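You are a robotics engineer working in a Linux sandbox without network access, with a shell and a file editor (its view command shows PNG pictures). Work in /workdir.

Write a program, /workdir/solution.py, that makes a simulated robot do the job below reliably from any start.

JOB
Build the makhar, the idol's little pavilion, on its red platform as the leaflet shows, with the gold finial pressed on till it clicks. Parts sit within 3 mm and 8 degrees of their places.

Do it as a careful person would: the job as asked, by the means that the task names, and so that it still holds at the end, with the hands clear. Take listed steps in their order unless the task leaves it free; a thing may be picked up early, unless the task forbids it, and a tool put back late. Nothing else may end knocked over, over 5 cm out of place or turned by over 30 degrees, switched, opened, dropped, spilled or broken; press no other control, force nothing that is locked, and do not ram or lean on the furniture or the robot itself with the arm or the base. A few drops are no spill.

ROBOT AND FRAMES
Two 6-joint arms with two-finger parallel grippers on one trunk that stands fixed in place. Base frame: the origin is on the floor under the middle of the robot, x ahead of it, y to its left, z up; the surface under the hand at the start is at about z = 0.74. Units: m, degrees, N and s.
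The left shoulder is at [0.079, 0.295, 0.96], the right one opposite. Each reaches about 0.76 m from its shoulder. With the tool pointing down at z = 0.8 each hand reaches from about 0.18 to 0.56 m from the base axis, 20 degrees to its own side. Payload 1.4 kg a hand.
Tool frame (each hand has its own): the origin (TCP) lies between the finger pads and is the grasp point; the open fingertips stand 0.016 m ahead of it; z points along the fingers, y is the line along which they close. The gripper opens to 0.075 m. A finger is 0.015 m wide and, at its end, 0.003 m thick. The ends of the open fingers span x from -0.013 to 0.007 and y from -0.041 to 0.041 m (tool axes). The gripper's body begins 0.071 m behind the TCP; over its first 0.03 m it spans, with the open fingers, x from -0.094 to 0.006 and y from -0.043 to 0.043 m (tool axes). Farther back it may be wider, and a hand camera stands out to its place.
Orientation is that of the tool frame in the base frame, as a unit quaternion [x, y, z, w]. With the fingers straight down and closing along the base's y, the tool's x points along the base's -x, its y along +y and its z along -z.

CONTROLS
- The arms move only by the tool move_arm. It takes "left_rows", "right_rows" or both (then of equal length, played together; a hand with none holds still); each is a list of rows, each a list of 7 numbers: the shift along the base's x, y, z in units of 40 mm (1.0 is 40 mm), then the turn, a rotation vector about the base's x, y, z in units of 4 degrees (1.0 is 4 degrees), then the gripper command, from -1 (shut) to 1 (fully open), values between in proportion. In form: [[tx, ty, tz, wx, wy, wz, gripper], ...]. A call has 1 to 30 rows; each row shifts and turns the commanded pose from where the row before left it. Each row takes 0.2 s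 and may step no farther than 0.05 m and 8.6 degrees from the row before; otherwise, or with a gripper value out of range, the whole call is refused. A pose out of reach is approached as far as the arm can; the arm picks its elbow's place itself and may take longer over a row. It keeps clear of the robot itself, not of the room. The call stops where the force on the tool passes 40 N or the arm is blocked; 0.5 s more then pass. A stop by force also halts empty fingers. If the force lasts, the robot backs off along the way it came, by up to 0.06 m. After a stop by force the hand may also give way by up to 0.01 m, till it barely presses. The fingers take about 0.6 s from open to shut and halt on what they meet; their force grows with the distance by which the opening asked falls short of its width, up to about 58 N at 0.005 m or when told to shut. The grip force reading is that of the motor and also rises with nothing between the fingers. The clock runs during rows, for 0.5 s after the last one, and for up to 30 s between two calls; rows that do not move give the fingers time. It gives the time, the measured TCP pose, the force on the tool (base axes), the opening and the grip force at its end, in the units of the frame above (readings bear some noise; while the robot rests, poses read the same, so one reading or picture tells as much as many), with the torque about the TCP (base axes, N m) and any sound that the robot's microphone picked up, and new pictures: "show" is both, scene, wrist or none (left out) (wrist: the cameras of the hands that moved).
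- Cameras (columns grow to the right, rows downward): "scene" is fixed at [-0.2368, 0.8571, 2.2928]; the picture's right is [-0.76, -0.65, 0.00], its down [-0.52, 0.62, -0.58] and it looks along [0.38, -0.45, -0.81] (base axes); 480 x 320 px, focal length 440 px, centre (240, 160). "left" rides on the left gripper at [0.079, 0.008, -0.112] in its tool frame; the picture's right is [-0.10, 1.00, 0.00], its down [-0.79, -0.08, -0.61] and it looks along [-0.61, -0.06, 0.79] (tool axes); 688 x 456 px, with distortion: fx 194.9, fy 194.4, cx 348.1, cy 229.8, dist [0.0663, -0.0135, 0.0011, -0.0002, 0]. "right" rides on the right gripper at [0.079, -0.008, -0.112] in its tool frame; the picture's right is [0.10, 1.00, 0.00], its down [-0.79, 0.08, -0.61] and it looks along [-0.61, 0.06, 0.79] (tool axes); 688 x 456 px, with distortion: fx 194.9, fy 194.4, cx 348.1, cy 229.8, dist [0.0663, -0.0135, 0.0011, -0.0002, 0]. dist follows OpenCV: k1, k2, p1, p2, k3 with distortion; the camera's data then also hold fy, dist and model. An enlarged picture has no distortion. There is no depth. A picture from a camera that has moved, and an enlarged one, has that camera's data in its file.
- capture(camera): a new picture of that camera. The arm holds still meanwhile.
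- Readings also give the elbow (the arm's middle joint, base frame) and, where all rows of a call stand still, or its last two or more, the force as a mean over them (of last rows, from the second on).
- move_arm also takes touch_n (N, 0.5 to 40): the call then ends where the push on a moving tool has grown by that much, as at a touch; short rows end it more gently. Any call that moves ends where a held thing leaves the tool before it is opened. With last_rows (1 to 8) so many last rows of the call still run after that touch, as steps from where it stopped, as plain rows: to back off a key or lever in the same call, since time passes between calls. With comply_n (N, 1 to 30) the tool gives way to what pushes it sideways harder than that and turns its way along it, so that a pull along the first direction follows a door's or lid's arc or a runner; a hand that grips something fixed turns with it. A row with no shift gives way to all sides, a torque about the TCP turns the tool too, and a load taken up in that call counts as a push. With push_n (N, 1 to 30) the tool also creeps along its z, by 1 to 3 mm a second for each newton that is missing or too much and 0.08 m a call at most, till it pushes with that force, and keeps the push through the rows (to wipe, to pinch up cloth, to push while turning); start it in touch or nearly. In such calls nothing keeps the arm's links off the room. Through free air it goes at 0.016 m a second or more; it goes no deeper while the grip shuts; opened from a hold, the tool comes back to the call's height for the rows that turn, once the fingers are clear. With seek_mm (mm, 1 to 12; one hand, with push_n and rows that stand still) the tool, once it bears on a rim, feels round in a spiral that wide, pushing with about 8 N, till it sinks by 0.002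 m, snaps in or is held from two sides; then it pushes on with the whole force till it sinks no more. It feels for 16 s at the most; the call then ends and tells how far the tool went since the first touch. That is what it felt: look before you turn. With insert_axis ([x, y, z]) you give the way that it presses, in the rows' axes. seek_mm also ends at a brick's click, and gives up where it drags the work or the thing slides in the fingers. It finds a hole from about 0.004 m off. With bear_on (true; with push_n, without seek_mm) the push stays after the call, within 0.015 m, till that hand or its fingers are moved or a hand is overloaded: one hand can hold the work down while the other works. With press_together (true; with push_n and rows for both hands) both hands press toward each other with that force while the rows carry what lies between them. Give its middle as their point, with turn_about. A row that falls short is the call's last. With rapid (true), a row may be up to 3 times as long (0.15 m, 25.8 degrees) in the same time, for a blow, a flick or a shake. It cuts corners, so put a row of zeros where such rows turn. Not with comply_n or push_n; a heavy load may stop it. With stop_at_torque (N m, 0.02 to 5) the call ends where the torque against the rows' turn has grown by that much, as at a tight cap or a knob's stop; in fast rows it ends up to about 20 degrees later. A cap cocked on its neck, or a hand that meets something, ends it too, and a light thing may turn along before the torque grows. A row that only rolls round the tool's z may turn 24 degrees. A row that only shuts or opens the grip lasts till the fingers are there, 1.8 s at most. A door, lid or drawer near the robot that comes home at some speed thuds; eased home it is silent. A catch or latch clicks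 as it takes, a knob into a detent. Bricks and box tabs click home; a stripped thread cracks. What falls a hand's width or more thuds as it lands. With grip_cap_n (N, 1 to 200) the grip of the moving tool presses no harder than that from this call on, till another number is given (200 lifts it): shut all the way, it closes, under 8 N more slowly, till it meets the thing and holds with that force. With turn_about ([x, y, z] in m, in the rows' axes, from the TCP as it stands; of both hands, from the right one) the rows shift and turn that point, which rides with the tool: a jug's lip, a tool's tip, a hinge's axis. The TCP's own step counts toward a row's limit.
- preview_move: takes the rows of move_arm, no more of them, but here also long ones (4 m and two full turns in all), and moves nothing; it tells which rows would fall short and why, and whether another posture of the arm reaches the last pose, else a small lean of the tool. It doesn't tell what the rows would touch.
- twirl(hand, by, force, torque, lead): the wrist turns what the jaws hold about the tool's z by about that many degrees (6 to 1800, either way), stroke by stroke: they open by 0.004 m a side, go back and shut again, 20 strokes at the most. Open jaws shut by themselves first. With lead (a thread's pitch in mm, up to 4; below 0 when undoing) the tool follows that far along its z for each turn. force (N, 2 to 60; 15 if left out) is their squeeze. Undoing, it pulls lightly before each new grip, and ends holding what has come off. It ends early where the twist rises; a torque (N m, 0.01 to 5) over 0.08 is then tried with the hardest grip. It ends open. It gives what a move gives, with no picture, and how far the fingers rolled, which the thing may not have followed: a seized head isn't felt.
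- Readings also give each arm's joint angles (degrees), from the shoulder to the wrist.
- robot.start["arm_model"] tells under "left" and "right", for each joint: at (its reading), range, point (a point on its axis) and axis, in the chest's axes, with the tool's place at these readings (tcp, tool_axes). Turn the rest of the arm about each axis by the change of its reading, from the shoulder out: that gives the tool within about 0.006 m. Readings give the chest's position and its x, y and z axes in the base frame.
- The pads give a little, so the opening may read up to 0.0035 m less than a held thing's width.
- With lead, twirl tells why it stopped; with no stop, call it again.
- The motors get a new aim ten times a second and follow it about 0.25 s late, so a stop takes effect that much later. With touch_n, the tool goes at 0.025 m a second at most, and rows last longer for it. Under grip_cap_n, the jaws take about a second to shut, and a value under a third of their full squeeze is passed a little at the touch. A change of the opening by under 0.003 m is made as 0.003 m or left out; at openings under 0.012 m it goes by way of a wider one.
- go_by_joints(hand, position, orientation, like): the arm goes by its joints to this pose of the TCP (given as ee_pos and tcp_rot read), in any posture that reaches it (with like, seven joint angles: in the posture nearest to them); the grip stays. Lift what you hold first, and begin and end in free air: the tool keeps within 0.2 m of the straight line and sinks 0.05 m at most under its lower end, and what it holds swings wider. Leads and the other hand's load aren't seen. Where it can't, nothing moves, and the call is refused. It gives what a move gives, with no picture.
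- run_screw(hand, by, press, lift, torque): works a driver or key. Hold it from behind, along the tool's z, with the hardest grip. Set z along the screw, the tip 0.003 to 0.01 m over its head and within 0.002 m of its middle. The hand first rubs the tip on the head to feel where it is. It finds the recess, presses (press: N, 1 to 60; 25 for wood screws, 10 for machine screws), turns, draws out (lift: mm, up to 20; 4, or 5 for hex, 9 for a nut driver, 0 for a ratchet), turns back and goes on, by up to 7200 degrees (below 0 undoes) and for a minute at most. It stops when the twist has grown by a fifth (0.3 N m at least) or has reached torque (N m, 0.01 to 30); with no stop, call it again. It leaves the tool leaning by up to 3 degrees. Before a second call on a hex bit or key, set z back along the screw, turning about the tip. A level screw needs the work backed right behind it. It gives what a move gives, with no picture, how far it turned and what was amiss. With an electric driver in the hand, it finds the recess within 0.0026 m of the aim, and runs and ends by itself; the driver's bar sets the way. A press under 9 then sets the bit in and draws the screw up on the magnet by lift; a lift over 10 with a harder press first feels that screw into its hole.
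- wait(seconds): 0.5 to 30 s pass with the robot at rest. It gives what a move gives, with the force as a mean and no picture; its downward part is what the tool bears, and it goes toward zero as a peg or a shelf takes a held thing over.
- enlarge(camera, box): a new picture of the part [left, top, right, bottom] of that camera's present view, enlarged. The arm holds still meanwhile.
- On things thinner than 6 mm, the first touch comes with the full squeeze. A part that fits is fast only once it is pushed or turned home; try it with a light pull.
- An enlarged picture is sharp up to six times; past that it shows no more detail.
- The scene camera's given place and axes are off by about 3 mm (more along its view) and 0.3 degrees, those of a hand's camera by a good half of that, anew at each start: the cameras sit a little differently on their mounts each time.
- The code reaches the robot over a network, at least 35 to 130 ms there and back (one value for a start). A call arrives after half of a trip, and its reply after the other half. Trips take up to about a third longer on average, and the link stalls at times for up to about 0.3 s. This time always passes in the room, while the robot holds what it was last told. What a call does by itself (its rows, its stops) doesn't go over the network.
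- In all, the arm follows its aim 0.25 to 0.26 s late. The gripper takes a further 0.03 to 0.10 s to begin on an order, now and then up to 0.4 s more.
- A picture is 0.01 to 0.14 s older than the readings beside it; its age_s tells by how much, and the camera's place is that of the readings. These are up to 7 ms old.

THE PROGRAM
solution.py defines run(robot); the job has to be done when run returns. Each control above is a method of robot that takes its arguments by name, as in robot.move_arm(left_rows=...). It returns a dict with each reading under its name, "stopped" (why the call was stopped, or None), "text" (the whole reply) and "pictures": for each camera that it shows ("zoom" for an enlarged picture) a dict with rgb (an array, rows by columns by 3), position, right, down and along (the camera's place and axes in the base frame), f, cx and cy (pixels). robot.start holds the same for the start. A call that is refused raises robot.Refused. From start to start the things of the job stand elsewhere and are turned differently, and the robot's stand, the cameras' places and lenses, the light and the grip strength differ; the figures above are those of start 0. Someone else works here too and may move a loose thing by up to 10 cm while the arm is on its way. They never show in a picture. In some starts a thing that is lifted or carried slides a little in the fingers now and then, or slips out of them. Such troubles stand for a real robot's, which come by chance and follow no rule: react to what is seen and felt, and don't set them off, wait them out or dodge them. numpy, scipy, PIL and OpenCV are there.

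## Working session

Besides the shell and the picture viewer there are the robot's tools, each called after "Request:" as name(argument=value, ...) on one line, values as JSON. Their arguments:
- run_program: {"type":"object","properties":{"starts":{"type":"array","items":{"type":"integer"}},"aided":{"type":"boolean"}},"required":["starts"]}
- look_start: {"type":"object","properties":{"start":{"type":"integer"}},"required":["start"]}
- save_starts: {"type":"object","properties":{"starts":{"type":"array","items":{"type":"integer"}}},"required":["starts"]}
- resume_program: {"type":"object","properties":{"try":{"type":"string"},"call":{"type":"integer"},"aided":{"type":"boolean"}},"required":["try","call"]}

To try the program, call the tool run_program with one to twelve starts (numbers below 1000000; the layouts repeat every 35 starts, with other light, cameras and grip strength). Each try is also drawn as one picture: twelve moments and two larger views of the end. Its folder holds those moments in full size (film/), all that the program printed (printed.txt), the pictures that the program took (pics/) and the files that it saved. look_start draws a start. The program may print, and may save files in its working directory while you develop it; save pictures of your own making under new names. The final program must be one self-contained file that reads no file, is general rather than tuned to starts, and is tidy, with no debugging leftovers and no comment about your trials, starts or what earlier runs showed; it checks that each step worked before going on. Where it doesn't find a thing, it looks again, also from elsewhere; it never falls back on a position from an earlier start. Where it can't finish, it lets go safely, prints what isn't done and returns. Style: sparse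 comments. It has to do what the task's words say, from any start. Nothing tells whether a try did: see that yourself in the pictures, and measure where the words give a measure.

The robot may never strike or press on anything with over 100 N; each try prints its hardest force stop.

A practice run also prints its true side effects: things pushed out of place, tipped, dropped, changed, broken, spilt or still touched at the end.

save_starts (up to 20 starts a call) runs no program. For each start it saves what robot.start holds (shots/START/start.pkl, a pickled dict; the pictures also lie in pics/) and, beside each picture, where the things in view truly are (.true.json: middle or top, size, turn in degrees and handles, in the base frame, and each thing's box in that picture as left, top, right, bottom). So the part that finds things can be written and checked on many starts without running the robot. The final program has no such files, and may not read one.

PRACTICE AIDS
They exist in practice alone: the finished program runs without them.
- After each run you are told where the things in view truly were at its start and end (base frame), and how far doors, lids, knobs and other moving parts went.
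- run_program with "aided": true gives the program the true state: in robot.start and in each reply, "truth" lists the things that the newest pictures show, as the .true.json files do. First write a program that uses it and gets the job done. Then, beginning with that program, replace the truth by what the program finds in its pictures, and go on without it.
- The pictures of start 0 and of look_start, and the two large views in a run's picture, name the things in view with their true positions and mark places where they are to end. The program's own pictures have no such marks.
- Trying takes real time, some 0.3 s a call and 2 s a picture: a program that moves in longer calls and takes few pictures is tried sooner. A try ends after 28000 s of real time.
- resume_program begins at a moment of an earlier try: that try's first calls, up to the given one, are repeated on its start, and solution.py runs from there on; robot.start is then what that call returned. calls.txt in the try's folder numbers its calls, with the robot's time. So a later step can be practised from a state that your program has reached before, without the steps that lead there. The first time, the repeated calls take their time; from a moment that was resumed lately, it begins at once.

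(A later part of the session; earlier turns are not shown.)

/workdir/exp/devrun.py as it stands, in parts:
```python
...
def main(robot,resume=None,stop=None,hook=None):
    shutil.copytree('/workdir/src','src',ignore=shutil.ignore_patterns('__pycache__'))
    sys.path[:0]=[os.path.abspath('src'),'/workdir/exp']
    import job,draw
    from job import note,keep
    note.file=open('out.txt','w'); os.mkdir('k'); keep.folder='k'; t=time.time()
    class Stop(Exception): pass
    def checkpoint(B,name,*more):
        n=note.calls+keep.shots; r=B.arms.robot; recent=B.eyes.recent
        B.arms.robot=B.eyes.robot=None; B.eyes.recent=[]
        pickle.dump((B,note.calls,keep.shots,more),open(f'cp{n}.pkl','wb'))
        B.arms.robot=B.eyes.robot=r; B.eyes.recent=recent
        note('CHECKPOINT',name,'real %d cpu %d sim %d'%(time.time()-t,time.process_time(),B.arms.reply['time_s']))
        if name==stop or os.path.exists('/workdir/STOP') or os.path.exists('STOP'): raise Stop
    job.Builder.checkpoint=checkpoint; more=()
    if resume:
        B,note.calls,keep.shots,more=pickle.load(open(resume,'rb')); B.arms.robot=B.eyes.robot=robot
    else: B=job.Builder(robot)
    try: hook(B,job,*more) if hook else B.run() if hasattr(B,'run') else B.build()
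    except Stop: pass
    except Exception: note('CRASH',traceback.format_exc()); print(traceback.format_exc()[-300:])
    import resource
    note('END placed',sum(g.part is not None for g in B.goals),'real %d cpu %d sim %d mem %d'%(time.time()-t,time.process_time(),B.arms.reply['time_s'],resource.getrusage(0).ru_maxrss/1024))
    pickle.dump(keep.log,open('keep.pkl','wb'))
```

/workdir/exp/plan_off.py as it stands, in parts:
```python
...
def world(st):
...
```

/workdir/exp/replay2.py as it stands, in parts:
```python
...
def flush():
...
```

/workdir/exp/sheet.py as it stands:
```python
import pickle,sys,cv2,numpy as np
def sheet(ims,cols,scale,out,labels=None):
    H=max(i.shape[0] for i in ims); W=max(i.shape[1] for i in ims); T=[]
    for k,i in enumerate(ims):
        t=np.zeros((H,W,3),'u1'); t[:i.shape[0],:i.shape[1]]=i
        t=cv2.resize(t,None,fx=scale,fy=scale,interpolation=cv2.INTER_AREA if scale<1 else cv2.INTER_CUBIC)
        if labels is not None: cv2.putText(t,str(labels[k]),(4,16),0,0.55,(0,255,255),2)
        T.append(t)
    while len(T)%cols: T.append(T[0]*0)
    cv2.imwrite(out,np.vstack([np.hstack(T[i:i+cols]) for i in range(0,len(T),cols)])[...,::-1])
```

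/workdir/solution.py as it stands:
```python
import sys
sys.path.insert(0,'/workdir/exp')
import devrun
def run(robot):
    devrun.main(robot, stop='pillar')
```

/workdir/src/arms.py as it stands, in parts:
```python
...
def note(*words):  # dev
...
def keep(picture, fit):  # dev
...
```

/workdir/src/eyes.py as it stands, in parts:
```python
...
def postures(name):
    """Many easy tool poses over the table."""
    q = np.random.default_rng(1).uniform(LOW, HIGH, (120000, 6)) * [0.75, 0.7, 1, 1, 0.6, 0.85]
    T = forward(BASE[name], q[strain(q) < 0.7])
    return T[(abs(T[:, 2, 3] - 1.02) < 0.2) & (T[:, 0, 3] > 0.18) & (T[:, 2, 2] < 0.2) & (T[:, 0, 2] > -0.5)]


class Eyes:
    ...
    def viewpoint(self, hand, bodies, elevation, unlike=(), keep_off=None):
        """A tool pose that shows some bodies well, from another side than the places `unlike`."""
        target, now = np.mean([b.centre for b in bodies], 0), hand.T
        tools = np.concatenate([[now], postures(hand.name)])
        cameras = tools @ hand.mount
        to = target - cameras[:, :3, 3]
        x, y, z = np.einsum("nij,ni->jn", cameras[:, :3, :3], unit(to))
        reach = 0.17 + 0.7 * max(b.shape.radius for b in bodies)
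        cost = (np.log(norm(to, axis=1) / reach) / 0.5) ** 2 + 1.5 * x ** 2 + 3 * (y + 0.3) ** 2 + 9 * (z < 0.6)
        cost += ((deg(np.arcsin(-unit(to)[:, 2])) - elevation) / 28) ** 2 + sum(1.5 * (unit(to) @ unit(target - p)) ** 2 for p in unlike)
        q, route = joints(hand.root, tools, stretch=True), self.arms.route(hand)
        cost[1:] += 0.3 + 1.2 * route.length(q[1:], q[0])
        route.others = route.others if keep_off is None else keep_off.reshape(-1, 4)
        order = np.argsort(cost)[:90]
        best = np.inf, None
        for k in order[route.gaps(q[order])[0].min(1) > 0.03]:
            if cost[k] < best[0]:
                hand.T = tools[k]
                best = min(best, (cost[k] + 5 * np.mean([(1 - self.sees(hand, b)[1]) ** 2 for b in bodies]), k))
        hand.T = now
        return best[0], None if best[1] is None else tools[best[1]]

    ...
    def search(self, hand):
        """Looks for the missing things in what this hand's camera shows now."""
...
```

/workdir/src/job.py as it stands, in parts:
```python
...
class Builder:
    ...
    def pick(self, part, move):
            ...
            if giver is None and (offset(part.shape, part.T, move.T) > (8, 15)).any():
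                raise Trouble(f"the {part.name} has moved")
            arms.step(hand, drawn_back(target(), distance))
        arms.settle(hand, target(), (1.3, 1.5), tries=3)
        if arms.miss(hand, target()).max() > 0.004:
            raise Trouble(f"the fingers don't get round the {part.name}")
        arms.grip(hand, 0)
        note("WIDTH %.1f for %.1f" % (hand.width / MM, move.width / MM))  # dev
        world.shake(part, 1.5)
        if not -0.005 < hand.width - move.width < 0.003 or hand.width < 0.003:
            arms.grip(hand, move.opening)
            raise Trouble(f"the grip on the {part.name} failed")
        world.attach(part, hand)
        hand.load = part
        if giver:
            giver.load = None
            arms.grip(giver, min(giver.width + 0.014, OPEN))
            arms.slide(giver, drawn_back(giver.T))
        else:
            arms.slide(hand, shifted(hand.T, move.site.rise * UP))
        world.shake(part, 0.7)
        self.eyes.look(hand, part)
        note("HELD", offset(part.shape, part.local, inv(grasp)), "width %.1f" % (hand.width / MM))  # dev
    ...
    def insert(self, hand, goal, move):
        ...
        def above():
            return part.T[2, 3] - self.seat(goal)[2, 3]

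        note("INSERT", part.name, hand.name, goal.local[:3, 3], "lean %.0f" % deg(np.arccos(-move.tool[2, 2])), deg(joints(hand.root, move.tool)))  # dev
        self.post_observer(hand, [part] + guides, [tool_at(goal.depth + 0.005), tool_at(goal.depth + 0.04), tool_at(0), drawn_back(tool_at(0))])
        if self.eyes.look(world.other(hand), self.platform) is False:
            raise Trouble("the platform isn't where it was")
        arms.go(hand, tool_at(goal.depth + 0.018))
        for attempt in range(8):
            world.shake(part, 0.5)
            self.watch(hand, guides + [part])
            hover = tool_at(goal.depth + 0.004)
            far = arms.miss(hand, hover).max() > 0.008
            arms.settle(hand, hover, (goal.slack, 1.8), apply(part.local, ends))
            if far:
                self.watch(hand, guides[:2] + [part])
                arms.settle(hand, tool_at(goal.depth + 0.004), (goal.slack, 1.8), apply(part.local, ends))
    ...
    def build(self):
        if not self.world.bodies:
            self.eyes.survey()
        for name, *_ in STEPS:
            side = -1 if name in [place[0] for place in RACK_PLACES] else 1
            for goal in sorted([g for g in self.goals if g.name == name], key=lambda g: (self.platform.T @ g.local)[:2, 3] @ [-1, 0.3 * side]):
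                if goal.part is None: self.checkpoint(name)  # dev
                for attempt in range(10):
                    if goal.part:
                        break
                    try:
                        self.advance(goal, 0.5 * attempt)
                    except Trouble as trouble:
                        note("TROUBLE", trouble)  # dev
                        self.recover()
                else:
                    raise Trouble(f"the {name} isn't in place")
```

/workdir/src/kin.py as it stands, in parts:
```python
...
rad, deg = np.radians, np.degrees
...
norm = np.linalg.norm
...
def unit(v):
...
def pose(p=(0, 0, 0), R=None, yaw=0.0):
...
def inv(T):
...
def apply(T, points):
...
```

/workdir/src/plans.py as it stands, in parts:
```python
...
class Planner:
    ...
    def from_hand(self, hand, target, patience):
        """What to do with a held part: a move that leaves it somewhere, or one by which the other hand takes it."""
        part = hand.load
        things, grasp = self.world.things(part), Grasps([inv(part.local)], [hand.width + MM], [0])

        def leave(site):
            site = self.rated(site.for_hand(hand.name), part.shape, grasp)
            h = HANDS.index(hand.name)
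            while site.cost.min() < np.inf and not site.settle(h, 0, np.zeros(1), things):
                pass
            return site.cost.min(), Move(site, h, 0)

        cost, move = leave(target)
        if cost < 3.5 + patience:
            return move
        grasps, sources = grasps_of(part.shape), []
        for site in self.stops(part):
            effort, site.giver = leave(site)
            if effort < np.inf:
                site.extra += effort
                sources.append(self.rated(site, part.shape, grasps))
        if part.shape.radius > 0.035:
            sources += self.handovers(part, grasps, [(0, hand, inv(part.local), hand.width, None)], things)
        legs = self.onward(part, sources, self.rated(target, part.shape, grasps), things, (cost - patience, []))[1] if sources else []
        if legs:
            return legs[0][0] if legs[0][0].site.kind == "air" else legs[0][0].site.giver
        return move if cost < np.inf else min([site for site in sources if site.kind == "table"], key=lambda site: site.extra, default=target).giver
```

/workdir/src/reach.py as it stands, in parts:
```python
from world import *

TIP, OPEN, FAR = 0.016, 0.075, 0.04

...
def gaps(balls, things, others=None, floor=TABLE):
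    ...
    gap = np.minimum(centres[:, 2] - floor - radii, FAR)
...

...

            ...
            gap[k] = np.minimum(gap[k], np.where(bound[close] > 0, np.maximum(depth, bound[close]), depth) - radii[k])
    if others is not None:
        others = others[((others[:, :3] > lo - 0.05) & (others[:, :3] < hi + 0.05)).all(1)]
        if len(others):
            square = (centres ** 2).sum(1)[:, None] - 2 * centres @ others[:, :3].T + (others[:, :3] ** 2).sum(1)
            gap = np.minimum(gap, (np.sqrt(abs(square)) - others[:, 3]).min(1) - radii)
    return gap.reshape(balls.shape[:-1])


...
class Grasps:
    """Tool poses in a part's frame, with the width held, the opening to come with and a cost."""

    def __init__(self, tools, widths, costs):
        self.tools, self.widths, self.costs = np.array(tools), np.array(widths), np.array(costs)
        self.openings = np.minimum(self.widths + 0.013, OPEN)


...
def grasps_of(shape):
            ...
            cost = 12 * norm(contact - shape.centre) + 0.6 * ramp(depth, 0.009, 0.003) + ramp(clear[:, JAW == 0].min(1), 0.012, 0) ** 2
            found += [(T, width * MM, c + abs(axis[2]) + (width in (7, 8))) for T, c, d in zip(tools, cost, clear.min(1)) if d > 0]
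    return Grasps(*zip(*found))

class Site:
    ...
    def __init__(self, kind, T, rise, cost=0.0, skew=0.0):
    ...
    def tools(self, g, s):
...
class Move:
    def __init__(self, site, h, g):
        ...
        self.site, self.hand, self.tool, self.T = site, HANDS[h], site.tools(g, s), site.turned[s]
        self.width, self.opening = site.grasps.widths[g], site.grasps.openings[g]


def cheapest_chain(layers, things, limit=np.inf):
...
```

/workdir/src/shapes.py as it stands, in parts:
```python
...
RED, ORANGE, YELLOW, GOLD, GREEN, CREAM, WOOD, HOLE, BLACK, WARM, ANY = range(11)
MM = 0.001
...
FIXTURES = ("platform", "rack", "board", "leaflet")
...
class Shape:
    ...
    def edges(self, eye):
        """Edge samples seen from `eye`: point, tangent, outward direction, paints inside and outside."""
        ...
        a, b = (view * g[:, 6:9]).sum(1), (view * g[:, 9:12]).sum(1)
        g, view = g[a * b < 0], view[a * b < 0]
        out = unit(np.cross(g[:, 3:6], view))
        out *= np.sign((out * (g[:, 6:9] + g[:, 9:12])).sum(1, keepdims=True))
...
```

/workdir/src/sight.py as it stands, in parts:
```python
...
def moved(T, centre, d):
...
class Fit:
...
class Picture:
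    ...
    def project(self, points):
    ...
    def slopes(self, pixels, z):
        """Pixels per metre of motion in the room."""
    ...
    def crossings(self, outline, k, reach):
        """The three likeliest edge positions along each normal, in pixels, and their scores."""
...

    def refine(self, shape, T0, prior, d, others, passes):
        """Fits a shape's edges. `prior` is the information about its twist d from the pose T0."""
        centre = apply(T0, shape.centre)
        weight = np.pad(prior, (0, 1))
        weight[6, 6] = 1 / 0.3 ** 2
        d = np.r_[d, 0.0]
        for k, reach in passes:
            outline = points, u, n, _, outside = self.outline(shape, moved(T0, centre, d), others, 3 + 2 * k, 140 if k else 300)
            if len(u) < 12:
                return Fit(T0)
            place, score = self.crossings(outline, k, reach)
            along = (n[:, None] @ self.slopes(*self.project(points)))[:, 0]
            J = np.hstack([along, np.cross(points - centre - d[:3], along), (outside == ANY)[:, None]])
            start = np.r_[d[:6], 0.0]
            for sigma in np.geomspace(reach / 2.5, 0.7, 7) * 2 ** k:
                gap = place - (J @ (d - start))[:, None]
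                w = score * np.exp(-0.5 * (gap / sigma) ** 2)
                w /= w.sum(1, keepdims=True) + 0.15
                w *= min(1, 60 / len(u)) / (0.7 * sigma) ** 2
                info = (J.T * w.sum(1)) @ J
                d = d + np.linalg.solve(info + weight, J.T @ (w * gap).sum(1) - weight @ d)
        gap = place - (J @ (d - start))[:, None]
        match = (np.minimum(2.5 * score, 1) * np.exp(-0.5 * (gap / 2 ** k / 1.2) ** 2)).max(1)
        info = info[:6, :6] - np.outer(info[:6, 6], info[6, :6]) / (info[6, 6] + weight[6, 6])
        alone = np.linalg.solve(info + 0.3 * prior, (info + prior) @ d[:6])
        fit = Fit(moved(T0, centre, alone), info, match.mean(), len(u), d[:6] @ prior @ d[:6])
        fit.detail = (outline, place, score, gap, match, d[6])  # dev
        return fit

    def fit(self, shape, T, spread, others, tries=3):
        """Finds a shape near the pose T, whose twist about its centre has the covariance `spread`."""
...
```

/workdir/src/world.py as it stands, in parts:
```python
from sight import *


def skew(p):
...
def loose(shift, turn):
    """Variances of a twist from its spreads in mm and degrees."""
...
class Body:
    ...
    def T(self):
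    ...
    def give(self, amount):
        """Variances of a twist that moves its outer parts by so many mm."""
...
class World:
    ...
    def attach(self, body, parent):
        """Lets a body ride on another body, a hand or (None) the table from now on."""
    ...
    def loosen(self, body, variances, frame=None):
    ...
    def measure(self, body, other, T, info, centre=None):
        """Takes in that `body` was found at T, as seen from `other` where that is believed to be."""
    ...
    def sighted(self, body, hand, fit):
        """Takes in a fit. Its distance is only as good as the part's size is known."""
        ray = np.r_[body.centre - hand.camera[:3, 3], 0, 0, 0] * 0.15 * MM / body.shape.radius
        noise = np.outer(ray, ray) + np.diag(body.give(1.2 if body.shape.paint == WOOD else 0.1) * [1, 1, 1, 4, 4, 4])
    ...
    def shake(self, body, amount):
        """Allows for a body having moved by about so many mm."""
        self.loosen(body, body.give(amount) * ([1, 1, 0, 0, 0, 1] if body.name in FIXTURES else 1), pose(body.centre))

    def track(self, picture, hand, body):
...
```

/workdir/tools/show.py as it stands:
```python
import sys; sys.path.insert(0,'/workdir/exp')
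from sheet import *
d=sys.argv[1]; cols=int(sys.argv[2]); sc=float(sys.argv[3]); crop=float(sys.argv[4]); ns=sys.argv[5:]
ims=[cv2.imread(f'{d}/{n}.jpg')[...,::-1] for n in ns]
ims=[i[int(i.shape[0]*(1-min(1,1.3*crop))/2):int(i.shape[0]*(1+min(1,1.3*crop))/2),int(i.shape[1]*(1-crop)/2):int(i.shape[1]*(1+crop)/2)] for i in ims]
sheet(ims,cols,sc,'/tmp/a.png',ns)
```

View /tmp/a.png

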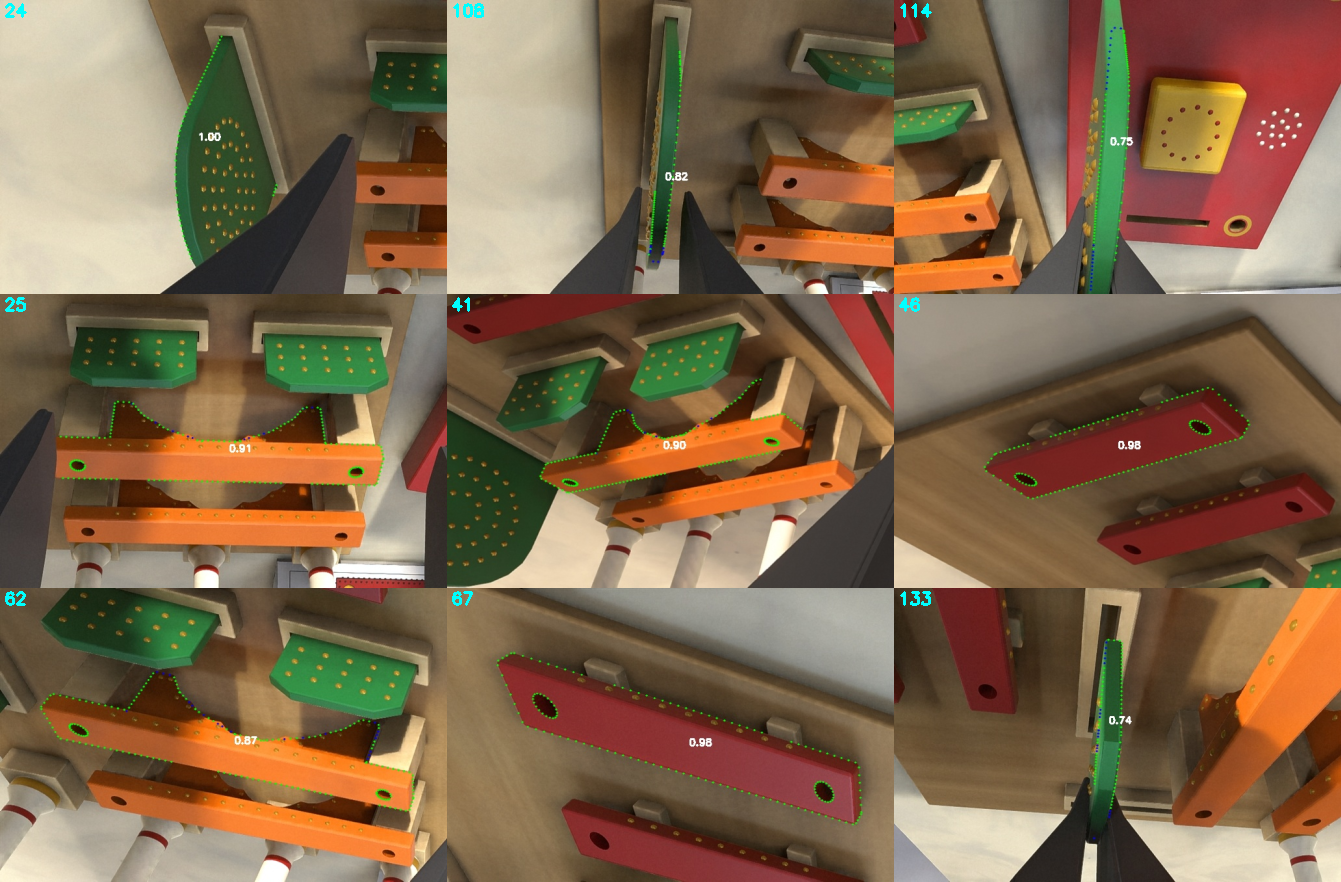

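```bash
cd /workdir && export OPENBLAS_NUM_THREADS=1 && python3 - <<'E'
s=open('src/sight.py').read()
a=s.index('    def refine(self'); b=s.index('    def fit(self')
s=s[:a]+'''    def refine(self, shape, T0, prior, d, others, passes):
        """Fits a shape's edges. `prior` is the information about its twist d from the pose T0."""
        centre = apply(T0, shape.centre)
        for k, reach in passes:
            outline = points, u, n, _, outside = self.outline(shape, moved(T0, centre, d), others, 3 + 2 * k, 140 if k else 300)
            if len(u) < 12:
                return Fit(T0)
            place, score = self.crossings(outline, k, reach)
            along = (n[:, None] @ self.slopes(*self.project(points)))[:, 0]
            # the whole silhouette, and each stretch of it, may lie a little off the model
            stretch = ((points - centre) / shape.radius * 1.2).round() @ [16, 128, 1024] + (np.arctan2(*n.T) * 4 / np.pi).round() % 8
            J = np.hstack([along, np.cross(points - centre - d[:3], along), (outside == ANY)[:, None], stretch[:, None] == np.unique(stretch)])
            weight = np.eye(J.shape[1]) / (0.2 ** 2 + (0.1 * MM * norm(along, axis=1).mean()) ** 2)
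            weight[:6, :6], weight[6, 6] = prior, weight[6, 6] / 2
            d = start = np.pad(d[:6], (0, J.shape[1] - 6))
            for sigma in np.geomspace(reach / 2.5, 0.7, 7) * 2 ** k:
                gap = place - (J @ (d - start))[:, None]
                w = score * np.exp(-0.5 * (gap / sigma) ** 2)
                w /= (w.sum(1, keepdims=True) + 0.15) * sigma ** 2
                info = (J.T * w.sum(1)) @ J + weight
                d = d + np.linalg.solve(info, J.T @ (w * gap).sum(1) - weight @ d)
        gap = place - (J @ (d - start))[:, None]
        match = (np.minimum(2.5 * score, 1) * np.exp(-0.5 * (gap / 2 ** k / 1.2) ** 2)).max(1)
        info = info[:6, :6] - info[:6, 6:] @ np.linalg.solve(info[6:, 6:], info[6:, :6])
        alone = np.linalg.solve(info - 0.7 * prior, info @ d[:6])
        fit = Fit(moved(T0, centre, alone), info - prior, match.mean(), len(u), d[:6] @ prior @ d[:6])
        fit.detail = (outline, place, score, gap, match, d[6])  # dev
        return fit

'''+s[b:]
open('src/sight.py','w').write(s)

s=open('src/shapes.py').read()
s=s.replace('''        g, view = g[a * b < 0], view[a * b < 0]
''','''        studs = (g[:, 12] > 0) & (np.maximum(a, b) < 0.13) & (abs(np.where(a > 0, g[:, 7], g[:, 10])) > 0.99)
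        g, view = g[(a * b < 0) & ~studs], view[(a * b < 0) & ~studs]
''')
open('src/shapes.py','w').write(s)

s=open('src/world.py').read()
s=s.replace('''        self.loosen(body, body.give(amount) * ([1, 1, 0, 0, 0, 1] if body.name in FIXTURES else 1), pose(body.centre))
''','''        if isinstance(body.parent, Hand):
            self.loosen(body, body.give(amount) * [1, 0.02, 1, 0.05, 1, 0.05], body.parent.T)
        else:
            self.loosen(body, body.give(amount) * ([1, 1, 0, 0, 0, 1] if body.name in FIXTURES else 1), pose(body.centre))

    def clamp(self, body, hand, contact, axis):
        """Takes in that the fingers have centred a body's point `contact` and lined up its `axis`."""
        self.shake(body, 1)
        self.attach(body, hand)
        hand.load, spot, line = body, apply(body.T, contact), hand.T[:3, 1]
        self.loosen(body, loose([0, 3, 0], [3, 0, 3]), pose(spot, hand.T[:3, :3]))
        axis = unit(np.cross(np.cross(body.T[:3, 2], line), body.T[:3, 2])) if body.shape.round or body.name == "roof" else body.T[:3, :3] @ axis
        d = np.r_[(hand.T[:3, 3] - spot) @ line * line, np.cross(axis, line)]
        across = np.outer(line, line)
        info = block_diag(across / (0.25 * MM) ** 2, (np.eye(3) - across) / rad(3 if "dome" in body.name or body.name == "finial" else 0.6) ** 2)
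        self.measure(body, hand, moved(body.T, spot, d), info, spot)
''')
s=s.replace("from sight import *\n","from sight import *\nfrom scipy.linalg import block_diag\n")
s=s.replace("""0, 0, 0] * 0.15 * MM / body.shape.radius""","""0, 0, 0] * 0.1 * MM / body.shape.radius""")
open('src/world.py','w').write(s)

s=open('src/reach.py').read()
s=s.replace("from world import *\n","from world import *\nfrom scipy.spatial import cKDTree\n")
a=s.index("    if others is not None:"); b=s.index("    return gap.reshape")
s=s[:a]+'''    if others is not None:
        others = others[((others[:, :3] > lo - 0.05) & (others[:, :3] < hi + 0.05)).all(1)]
        sizes = np.digitize(others[:, 3], [0.005, 0.015, 0.03])
        for alike in (others[sizes == size] for size in set(sizes)):
            distance, k = cKDTree(alike[:, :3]).query(centres)
            gap = np.minimum(gap, distance - alike[k, 3] - radii)
'''+s[b:]
s=s.replace('''    def __init__(self, tools, widths, costs):
        self.tools, self.widths, self.costs = np.array(tools), np.array(widths), np.array(costs)
''','''    def __init__(self, tools, contacts, widths, costs):
        self.tools, self.contacts, self.widths, self.costs = map(np.array, (tools, contacts, widths, costs))
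''')
s=s.replace("found += [(T, width * MM,","found += [(T, contact, width * MM,")
s=s.replace('''        self.width, self.opening = site.grasps.widths[g], site.grasps.openings[g]
''','''        self.width, self.opening = site.grasps.widths[g], site.grasps.openings[g]
        self.contact, self.axis = site.grasps.contacts[g], site.grasps.tools[g, :3, 1]
''')
open('src/reach.py','w').write(s)

s=open('src/plans.py').read()
s=s.replace("Grasps([inv(part.local)], [hand.width + MM], [0])","Grasps([inv(part.local)], [None], [hand.width + MM], [0])")
open('src/plans.py','w').write(s)

s=open('src/eyes.py').read()
s=s.replace("reach = 0.17 + 0.7 * max","reach = 0.2 + 0.7 * max").replace("order = np.argsort(cost)[:90]","order = np.argsort(cost)[:150]")
s=s.replace("(120000, 6)","(60000, 6)")
open('src/eyes.py','w').write(s)

s=open('src/job.py').read()
s=s.replace('''        world.shake(part, 1.5)
        if not -0.005 < hand.width - move.width < 0.003 or hand.width < 0.003:
''','''        if not -0.005 < hand.width - move.width < 0.003 or hand.width < 0.003:
            world.shake(part, 3)
''')
s=s.replace('''        world.attach(part, hand)
        hand.load = part
''','''        world.clamp(part, hand, move.contact, move.axis)
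''')
open('src/job.py','w').write(s)

s=open('exp/devrun.py').read()
s=s.replace('''    job.Builder.checkpoint=checkpoint; more=()
''','''    job.Builder.checkpoint=checkpoint; more=()
    ev=open('events.pkl','wb'); depth=[0]
    def enc(W,v):
        if isinstance(v,job.Body): return ('body',int(v.slots[0]))
        if isinstance(v,job.Hand): return ('hand',v.name)
        if isinstance(v,job.Picture): return ('pic',v.number,v.f,v.c)
        if isinstance(v,dict): return ('val',{k:x for k,x in v.items() if k!='pictures'})
        return ('val',v)
    def wrap(name):
        f=getattr(job.World,name)
        def g(W,*a):
            if not depth[0]: pickle.dump((note.calls+keep.shots,name,[enc(W,v) for v in a]),ev); ev.flush()
            depth[0]+=1
            try: return f(W,*a)
            finally: depth[0]-=1
        setattr(job.World,name,g)
    for name in 'take track attach shake clamp rest add forget put measure loosen'.split(): wrap(name)
''')
open('exp/devrun.py','w').write(s)
E
cat > tools/sum.py <<'E'
"""one line per part of a run's log"""
import sys,re,glob
for d in sorted(sum((glob.glob(f'/workdir/runs/{a}*') for a in sys.argv[1:]),[])):
    out=[]; cur=''
    for l in open(d+'/out.txt'):
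        w=l.split()
        if len(w)<2: continue
        k=w[1]
        if k=='CHECKPOINT': out.append(cur); cur=f'{w[0]}:{w[2][:3]} '
        elif k=='PICK': cur+=('A' if ' air ' in l else '')+('L' if ' left ' in l else 'R')
        elif k=='DOWN': cur+='v'
        elif k=='BLOCKED': cur+='b'
        elif k=='TROUBLE': cur+='{%s %s}'%(w[0],' '.join(w[2:])[-26:])
        elif k=='PLACED': v=re.search(r'\[(.*?)\]',l)[1].split(); cur+=' %.1f/%.0f'%tuple(map(float,v))
        elif k in('END','CRASH','FINAL','CLICK'): cur+=' '+' '.join(w[1:])[:150]
    print(d.split('/')[-1],' | '.join(out[1:]+[cur]))
E
sed -i "s/stop='pillar'/stop='beam'/" solution.py; python3 exp/survey_off.py 0 19 31| grep -v '^  ' | cut -c1-200; python3 exp/plan_off.py 12
```

```text
0 views 11 calls 101 cpu 6 missing ['corner dome'] extra ['finial'] weak [('leaflet', 0, 0)] err med 0.6 [('corner dome', 125)]
19 views 11 calls 104 cpu 5 missing ['corner dome'] extra ['finial'] weak [('leaflet', 0, 0)] err med 0.6 []
31 views 11 calls 101 cpu 6 missing ['corner dome'] extra ['finial'] weak [('leaflet', 0, 0)] err med 0.3 [('corner dome', 77)]
12 [0.47 0.01] 3s arc 5.2 AL60/45 | arc 2.2 R8/90 | cor 4.1 L52/38+R30/30 | cor 4.7 L1/15+R45/45 | cor 8.0 L46/45+L22/67
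```

```bash
cd /workdir && sed -i "s/stop='beam'/stop='press'/" solution.py && sed -i 's/for attempt in range(8):/for attempt in range(6):/; s/for attempt in range(10):/for attempt in range(8):/' src/job.py && sed -i "s/print(traceback.format_exc()\[-300:\])/print(traceback.format_exc()[-80:])/" exp/devrun.py
```

```text
(no output)
```

Request:
run_program(starts=[0,31,3])

```text
start 0: the program ran to its end; ended at 722 s after 857 calls; force stops 0; side effects: none; picture: runs/016_start0/film.png
truly, at the start (base frame, m): red platform middle [0.49, 0.071, 0.759], turned -92.0 degrees; yellow seat middle [0.322, 0.242, 0.761], turned -16.0 degrees; green back panel middle [0.483, -0.335, 0.812], turned 0.0 degrees; green railing middle [0.438, -0.125, 0.779], turned -90.0 degrees; green railing middle [0.438, -0.225, 0.779], turned -90.0 degrees; cream pillar middle [0.61, -0.345, 0.859], turned -90.0 degrees; cream pillar middle [0.61, -0.265, 0.859], turned -90.0 degrees; cream pillar middle [0.61, -0.185, 0.859], turned -90.0 degrees; cream pillar middle [0.61, -0.105, 0.859], turned -90.0 degrees; red beam middle [0.334, -0.175, 0.766], turned -90.0 degrees; orange arch middle [0.493, -0.18, 0.783], turned -90.0 degrees; red beam middle [0.388, -0.175, 0.766], turned -90.0 degrees; orange arch middle [0.549, -0.18, 0.783], turned -90.0 degrees; red roof middle [0.543, 0.315, 0.794], turned -90.0 degrees; yellow corner dome middle [0.345, 0.467, 0.768], turned 77.0 degrees; yellow corner dome middle [0.47, 0.474, 0.768], turned -78.0 degrees
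truly, at the end (base frame, m): red platform middle [0.49, 0.071, 0.759], turned -92.0 degrees; yellow seat middle [0.496, 0.071, 0.777], turned 88.0 degrees; green back panel middle [0.545, 0.069, 0.816], turned 88.0 degrees; green railing middle [0.493, 0.149, 0.783], turned -3.0 degrees; green railing middle [0.487, -0.007, 0.783], turned 178.0 degrees; cream pillar middle [0.542, -0.009, 0.857], turned -63.0 degrees; cream pillar middle [0.432, -0.005, 0.857], turned -32.0 degrees; cream pillar middle [0.438, 0.151, 0.857], turned -62.0 degrees; cream pillar middle [0.548, 0.147, 0.858], turned -80.0 degrees; red beam middle [0.494, 0.149, 0.924], turned -3.0 degrees; orange arch middle [0.545, 0.069, 0.915], turned -92.0 degrees; red beam middle [0.487, -0.006, 0.924], turned 178.0 degrees; orange arch middle [0.436, 0.074, 0.915], turned -92.0 degrees; red roof middle [0.49, 0.07, 0.984], turned -92.0 degrees; yellow corner dome middle [0.345, 0.467, 0.768], turned 77.0 degrees; yellow corner dome middle [0.47, 0.474, 0.768], turned -78.0 degrees
ise Trouble(f"the {name} isn't in place")
arms.Trouble: the roof isn't in place

start 31: the program ran to its end; ended at 558 s after 644 calls; force stops 0; side effects: none; picture: runs/016_start31/film.png
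truly, at the start (base frame, m): red platform middle [0.466, -0.055, 0.759], turned 168.0 degrees; yellow seat middle [0.353, 0.14, 0.761], turned -90.0 degrees; green back panel middle [0.483, -0.435, 0.812], turned 0.0 degrees; green railing middle [0.438, -0.225, 0.779], turned -90.0 degrees; green railing middle [0.438, -0.325, 0.779], turned -90.0 degrees; cream pillar middle [0.61, -0.445, 0.859], turned -90.0 degrees; cream pillar middle [0.61, -0.365, 0.859], turned -90.0 degrees; cream pillar middle [0.61, -0.285, 0.859], turned -90.0 degrees; cream pillar middle [0.61, -0.205, 0.859], turned -90.0 degrees; red beam middle [0.334, -0.275, 0.766], turned -90.0 degrees; orange arch middle [0.493, -0.28, 0.783], turned -90.0 degrees; red beam middle [0.388, -0.275, 0.766], turned -90.0 degrees; orange arch middle [0.549, -0.28, 0.783], turned -90.0 degrees; red roof middle [0.543, 0.215, 0.794], turned -90.0 degrees; yellow corner dome middle [0.467, 0.359, 0.768], turned 111.0 degrees; yellow corner dome middle [0.373, 0.434, 0.756], turned 126.0 degrees
truly, at the end (base frame, m): red platform middle [0.466, -0.055, 0.759], turned 168.0 degrees; yellow seat middle [0.465, -0.06, 0.777], turned 168.0 degrees; green back panel middle [0.455, -0.111, 0.816], turned -12.0 degrees; green railing middle [0.542, -0.071, 0.783], turned -102.0 degrees; green railing middle [0.39, -0.04, 0.783], turned 78.0 degrees; cream pillar middle [0.553, -0.017, 0.857], turned -71.0 degrees; cream pillar middle [0.378, -0.094, 0.857], turned 1.0 degrees; cream pillar middle [0.531, -0.125, 0.857], turned -43.0 degrees; cream pillar middle [0.4, 0.014, 0.857], turned -79.0 degrees; red beam middle [0.39, -0.04, 0.924], turned 78.0 degrees; orange arch middle [0.477, -0.002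, 0.915], turned 169.0 degrees; red beam middle [0.543, -0.071, 0.924], turned -102.0 degrees; orange arch middle [0.455, -0.11, 0.915], turned 169.0 degrees; red roof middle [0.466, -0.056, 0.984], turned 168.0 degrees; yellow corner dome middle [0.467, 0.359, 0.768], turned 111.0 degrees; yellow corner dome middle [0.373, 0.434, 0.756], turned 126.0 degrees
ise Trouble(f"the {name} isn't in place")
arms.Trouble: the roof isn't in place

start 3: the program ran to its end; ended at 514 s after 634 calls; force stops 0; side effects: makhar pillar is still touched; picture: runs/016_start3/film.png
truly, at the start (base frame, m): red platform middle [0.507, 0.05, 0.759], turned -94.0 degrees; yellow seat middle [0.32, 0.241, 0.761], turned 140.0 degrees; green back panel middle [0.483, -0.335, 0.812], turned 0.0 degrees; green railing middle [0.438, -0.125, 0.779], turned -90.0 degrees; green railing middle [0.438, -0.225, 0.779], turned -90.0 degrees; cream pillar middle [0.61, -0.345, 0.859], turned -90.0 degrees; cream pillar middle [0.61, -0.265, 0.859], turned -90.0 degrees; cream pillar middle [0.61, -0.185, 0.859], turned -90.0 degrees; cream pillar middle [0.61, -0.105, 0.859], turned -90.0 degrees; red beam middle [0.334, -0.175, 0.766], turned -90.0 degrees; orange arch middle [0.493, -0.18, 0.783], turned -90.0 degrees; red beam middle [0.388, -0.175, 0.766], turned -90.0 degrees; orange arch middle [0.549, -0.18, 0.783], turned -90.0 degrees; red roof middle [0.543, 0.315, 0.794], turned -90.0 degrees; yellow corner dome middle [0.423, 0.523, 0.756], turned -150.0 degrees; yellow corner dome middle [0.37, 0.449, 0.768], turned 33.0 degrees
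truly, at the end (base frame, m): red platform middle [0.507, 0.05, 0.759], turned -94.0 degrees; yellow seat middle [0.511, 0.05, 0.777], turned -94.0 degrees; green back panel middle [0.561, 0.046, 0.816], turned 86.0 degrees; green railing middle [0.512, 0.128, 0.783], turned -4.0 degrees; green railing middle [0.502, -0.028, 0.783], turned 176.0 degrees; cream pillar middle [0.556, -0.032, 0.857], turned -64.0 degrees; cream pillar middle [0.457, 0.131, 0.857], turned -46.0 degrees; cream pillar middle [0.567, 0.124, 0.857], turned -95.0 degrees; cream pillar middle [0.446, -0.024, 0.885], turned -95.0 degrees; red beam middle [0.334, -0.175, 0.766], turned -90.0 degrees; orange arch middle [0.493, -0.18, 0.783], turned -90.0 degrees; red beam middle [0.388, -0.175, 0.766], turned -90.0 degrees; orange arch middle [0.549, -0.18, 0.783], turned -90.0 degrees; red roof middle [0.543, 0.315, 0.794], turned -90.0 degrees; yellow corner dome middle [0.423, 0.523, 0.756], turned -150.0 degrees; yellow corner dome middle [0.37, 0.449, 0.768], turned 33.0 degrees
e Trouble(f"the {name} isn't in place")
arms.Trouble: the pillar isn't in place
```

```bash
cd /workdir; python3 tools/sum.py 016; grep -hE "PLACED (roof|arch|beam)" runs/016_start{0,31}/out.txt | cut -c1-120
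```

```text
016_start0 106:sea L 0.6/0 | 143:bac Rb 0.4/0 | 186:rai Lbbbbbb{251 the railing won't go in} 0.6/1 | 282:rai Rbbbbbb{356 the railing won't go in}b 0.6/1 | 387:pil L 2.0/0 | 422:pil R 2.3/0 | 453:pil Rbbbbbb{520 the pillar won't go in} 2.4/0 | 536:pil Rbb 2.2/0 | 582:bea L 2.5/0 | 612:bea R 2.2/0 | 651:arc R 2.3/0 | 688:arc R 2.3/0 | 725:roo L 2.5/0{756 the roof doesn't sit right}R 2.5/0{793 the roof doesn't sit right}R 2.6/0{825 the roof doesn't sit right}R 2.6/0{857 the roof doesn't sit right} CRASH Traceback (most recent call last): END placed 12 real 1105 cpu 27 sim 722 mem 151
016_start3 114:sea L 0.4/0 | 146:bac R 0.5/0 | 184:rai L 0.8/1 | 217:rai Rbbbb 0.7/0 | 291:pil R 2.6/0{323 e pillar doesn't sit right}L 2.3/0 | 355:pil R 2.3/0 | 387:pil Rbbbbbb{453 the pillar won't go in} 2.4/0 | 473:pil R 9.4/0{509 e pillar doesn't sit right}Lbbbbbb{569 the pillar won't go in}bb 2.6/0{601 e pillar doesn't sit right}L 2.5/0{625 e pillar doesn't sit right}L CRASH Traceback (most recent call last): END placed 7 real 795 cpu 22 sim 513 mem 151
016_start31 89:sea R 0.2/1 | 117:bac R 1.7/2 | 154:rai R 1.0/1 | 190:rai R 0.5/0 | 220:pil R 1.9/0 | 252:pil R 2.0/0 | 282:pil R 2.0/0 | 312:pil R 1.9/0 | 340:bea R 2.0/0 | 378:bea R 2.4/0 | 415:arc R 2.4/0 | 447:arc R 2.7/0{481 the arch doesn't sit right}R 2.3/0 | 511:roo L 2.6/0{550 the roof doesn't sit right}L 2.7/0{582 the roof doesn't sit right}L 2.8/0{613 the roof doesn't sit right}L 2.4/0 CRASH Traceback (most recent call last): END placed 13 real 902 cpu 24 sim 557 mem 158
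612 PLACED beam [2.48 0.37] [-0.08 -0.74 -2.37 -0.18 -0.06  0.32] 0
651 PLACED beam [2.21 0.41] [-0.12 -0.51 -2.15 -0.11 -0.06 -0.39] 0
688 PLACED arch [2.33 0.34] [ 0.01  0.12 -2.33 -0.19  0.01 -0.28] 0
725 PLACED arch [2.28 0.07] [-0.7  -0.11 -2.16 -0.04  0.06 -0.  ] 0
756 PLACED roof [2.54 0.19] [ 0.56 -1.1  -2.26 -0.08 -0.06  0.17] 0
793 PLACED roof [2.53 0.06] [ 1.09 -0.58 -2.22  0.02 -0.06 -0.01] 0
825 PLACED roof [2.65 0.13] [ 0.9  -0.76 -2.37  0.03 -0.04  0.12] 0
857 PLACED roof [2.58 0.07] [ 0.76 -0.51 -2.4   0.06  0.    0.03] 0
378 PLACED beam [1.97 0.29] [ 0.47 -0.65 -1.8  -0.02  0.25 -0.14] 0
415 PLACED beam [2.36 0.09] [ 0.88 -0.02 -2.18 -0.   -0.03 -0.09] 0
447 PLACED arch [2.39 0.22] [ 1.53 -0.71 -1.64 -0.04 -0.21 -0.04] 0
481 PLACED arch [2.69 0.16] [ 1.53 -1.2  -1.84  0.05 -0.12  0.09] 0
511 PLACED arch [2.26 0.2 ] [ 0.92 -1.08 -1.74 -0.04 -0.18 -0.07] 0
550 PLACED roof [2.58 0.18] [ 0.22  0.27 -2.56  0.15  0.08 -0.05] 0
582 PLACED roof [2.72 0.12] [ 1.18 -0.83 -2.26  0.11  0.04 -0.01] 0
613 PLACED roof [2.79 0.25] [ 1.28 -0.09 -2.44  0.16  0.08 -0.18] 0
644 PLACED roof [2.35 0.25] [ 0.21 -0.26 -2.3   0.2   0.08 -0.13] 0
```

```bash
cd /workdir
cat > tools/log.sh <<'E'
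#!/bin/bash
# log.sh run_start from to [regex]
awk -v a=$2 -v b=$3 '$1>=a && $1<=b' /workdir/runs/$1/out.txt | sed -E 's/^([0-9]+ STEP [a-z]+ [01]) .*\|/\1/; s/ +/ /g; s/\[ /[/g; s/ \]/]/g; s/share //' | grep -E "${4:-.}" | cut -c1-160
E
chmod +x tools/log.sh; tools/log.sh 016_start0 198 226; echo; tools/log.sh 016_start0 465 495 'INSERT|OBS|HOVER|ENTRY|BLOCK|pillar'
```

```text
198 TRAVEL right 3 [0.26 -0.44 1.03] [0.23 1.25 -0.93 0.18 -0.01 0.24]
199 TRAVEL left 4 [0.49 0.15 0.83] [-0.71 -0.34 0.71 -0.25 0. 0.41]
200 LOOK left platform 0.60 n 300 q 0.86 s 4 [0.18 -0.54 -1.13 -0.07 0.12 -0.24] #129
201 LOOK left railing 0.61 n 34 q 0.95 s 0 [0.76 0.11 -0.34 0.14 -0.42 0.28] #130
202 LOOK right platform 0.45 n 300 q 0.78 s 1 [0.8 -0.92 -0.36 -0.03 -0.14 -0.12] #131
203 STEP left 0 [-0.04 0.78 1.11 -0.06 -0.2 0.31]
204 STEP left 0 [-1.08 0.43 -0.41 0.25 0.27 0.29]
205 STEP left 0 [-0.22 -0.29 0.16 -0.12 -0.06 0.16]
206 LOOK left platform 0.60 n 300 q 0.84 s 5 [0.75 -0.08 0.85 -0.1 -0.2 -0.01] #132
207 LOOK left railing 0.61 n 34 q 0.97 s 0 [-0.21 0.07 0.11 0.21 0.92 -0.17] #133
208 LOOK right platform 0.47 n 300 q 0.78 s 2 [-0.25 0.39 -0.05 0.06 -0.1 -0.02] #134
209 STEP left 0 [0.1 0.46 -0.34 -0. 0.04 0.09]
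209 HOVER [0.06 0.46 3.65 -0. 0.04 0.09] sd [1.03 0.34 0.47]
210 STEP left 1 [1.84 -0.85 5.1 -0.25 -0.77 -0.04]
211 STEP left 1 [2.37 -0.67 6.8 -0.29 -0.92 -0.01]
211 ENTRY [3.11 -0.91 -1.08 -0.29 -0.92 -0.01]
211 BLOCKED 10.9 of 12.0
212 STEP left 1 [-1.78 0.97 -2.75 0.35 0.7 -0.04]
213 LOOK left platform 0.60 n 300 q 0.84 s 2 [0.76 0.17 0.37 0.01 -0.15 0.04] #135
214 LOOK left railing 0.61 n 34 q 0.97 s 0 [0.43 0.06 -0.25 0.05 -0.43 0.15] #136
215 LOOK right platform 0.45 n 300 q 0.77 s 4 [0.52 -0.49 0.27 0.05 -0.01 -0.09] #137
216 STEP left 0 [-0.64 0.37 -1.07 0.14 0.15 -0.13]
217 STEP left 0 [-0.4 0.19 -0.56 0.15 0.01 -0.14]
217 HOVER [-0.41 0.29 3.44 0.15 0.01 -0.14] sd [1.07 0.36 0.5]
218 STEP left 1 [2.38 -0.95 5.16 -0.22 -0.54 -0.03]
219 STEP left 1 [2.9 -0.97 6.7 -0.22 -0.9 -0.17]
219 ENTRY [3.61 -1.17 -1.18 -0.22 -0.9 -0.17]
219 BLOCKED 10.8 of 12.0
220 STEP left 1 [-2.06 1.2 -3.42 0.23 0.65 0.04]
221 LOOK left platform 0.62 n 300 q 0.84 s 1 [-0.14 -0.04 0.17 -0.08 0.09 -0.09] #138
222 LOOK left railing 0.61 n 34 q 0.96 s 0 [0.47 -0.01 -0.25 -0.06 -0.5 0.12] #139
223 LOOK right platform 0.45 n 300 q 0.76 s 6 [-0.27 -0.33 -0.9 -0.01 0.03 -0.05] #140
224 STEP left 0 [1.21 -0.2 -0.18 0.24 -0.01 -0.12]
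225 STEP left 0 [1.99 -0.27 1.23 -0.06 -0.29 0.02]
226 STEP left 0 [-1.94 0.39 -1.46 0.22 0.31 -0.05]

468 LOOK right pillar 0.58 n 199 q 0.63 s 2 [-0.88 -0.96 0.22 0.63 -0.55 0.] #242
470 LOOK left pillar 0.88 n 293 q 0.76 s 9 [-0.45 3.35 -0.34 -2.24 2.07 -0.] 1.5 #244
474 LOOK right pillar 0.61 n 202 q 0.62 s 1 [0.85 0.62 0.24 -0.04 0.1 0.] #245
476 LOOK left pillar 0.88 n 297 q 0.76 s 1 [0.02 0.03 0.27 -0.22 -0.08 0.] #247
478 HOVER [-0.43 0.58 4.08 0.06 0.08 0.08] sd [0.38 0.44 0.42]
480 ENTRY [2.35 2.88 -1.45 0.59 -0.41 0.04]
480 BLOCKED 12.5 of 14.0
482 LOOK right pillar 0.61 n 200 q 0.64 s 2 [0.09 -0.03 0.08 -0.33 0.43 0.] #248
484 LOOK left pillar 0.86 n 300 q 0.77 s 3 [0.1 -0.02 -0.95 0.06 -0.22 -0.] #250
488 HOVER [-0.46 -0.83 1.47 -0.25 0.13 -0.01] sd [0.39 0.44 0.41]
490 ENTRY [1.27 1.02 -1.82 0.42 -0.23 -0.12]
490 BLOCKED 12.2 of 14.0
492 LOOK right pillar 0.63 n 203 q 0.62 s 1 [0.19 0.15 0.05 -0.27 0.33 -0.] #251
494 LOOK left pillar 0.88 n 299 q 0.76 s 4 [0.68 -0.42 -0.63 0.03 -0.31 0.] #253
495 HOVER [0.5 -0.59 3.22 -0.1 0.03 -0.2] sd [0.31 0.37 0.32]
```

```bash
cd /workdir && python3 tools/show.py runs/016_start0/k 2 1 1 136 137 248 250
```

```text
(no output)
```

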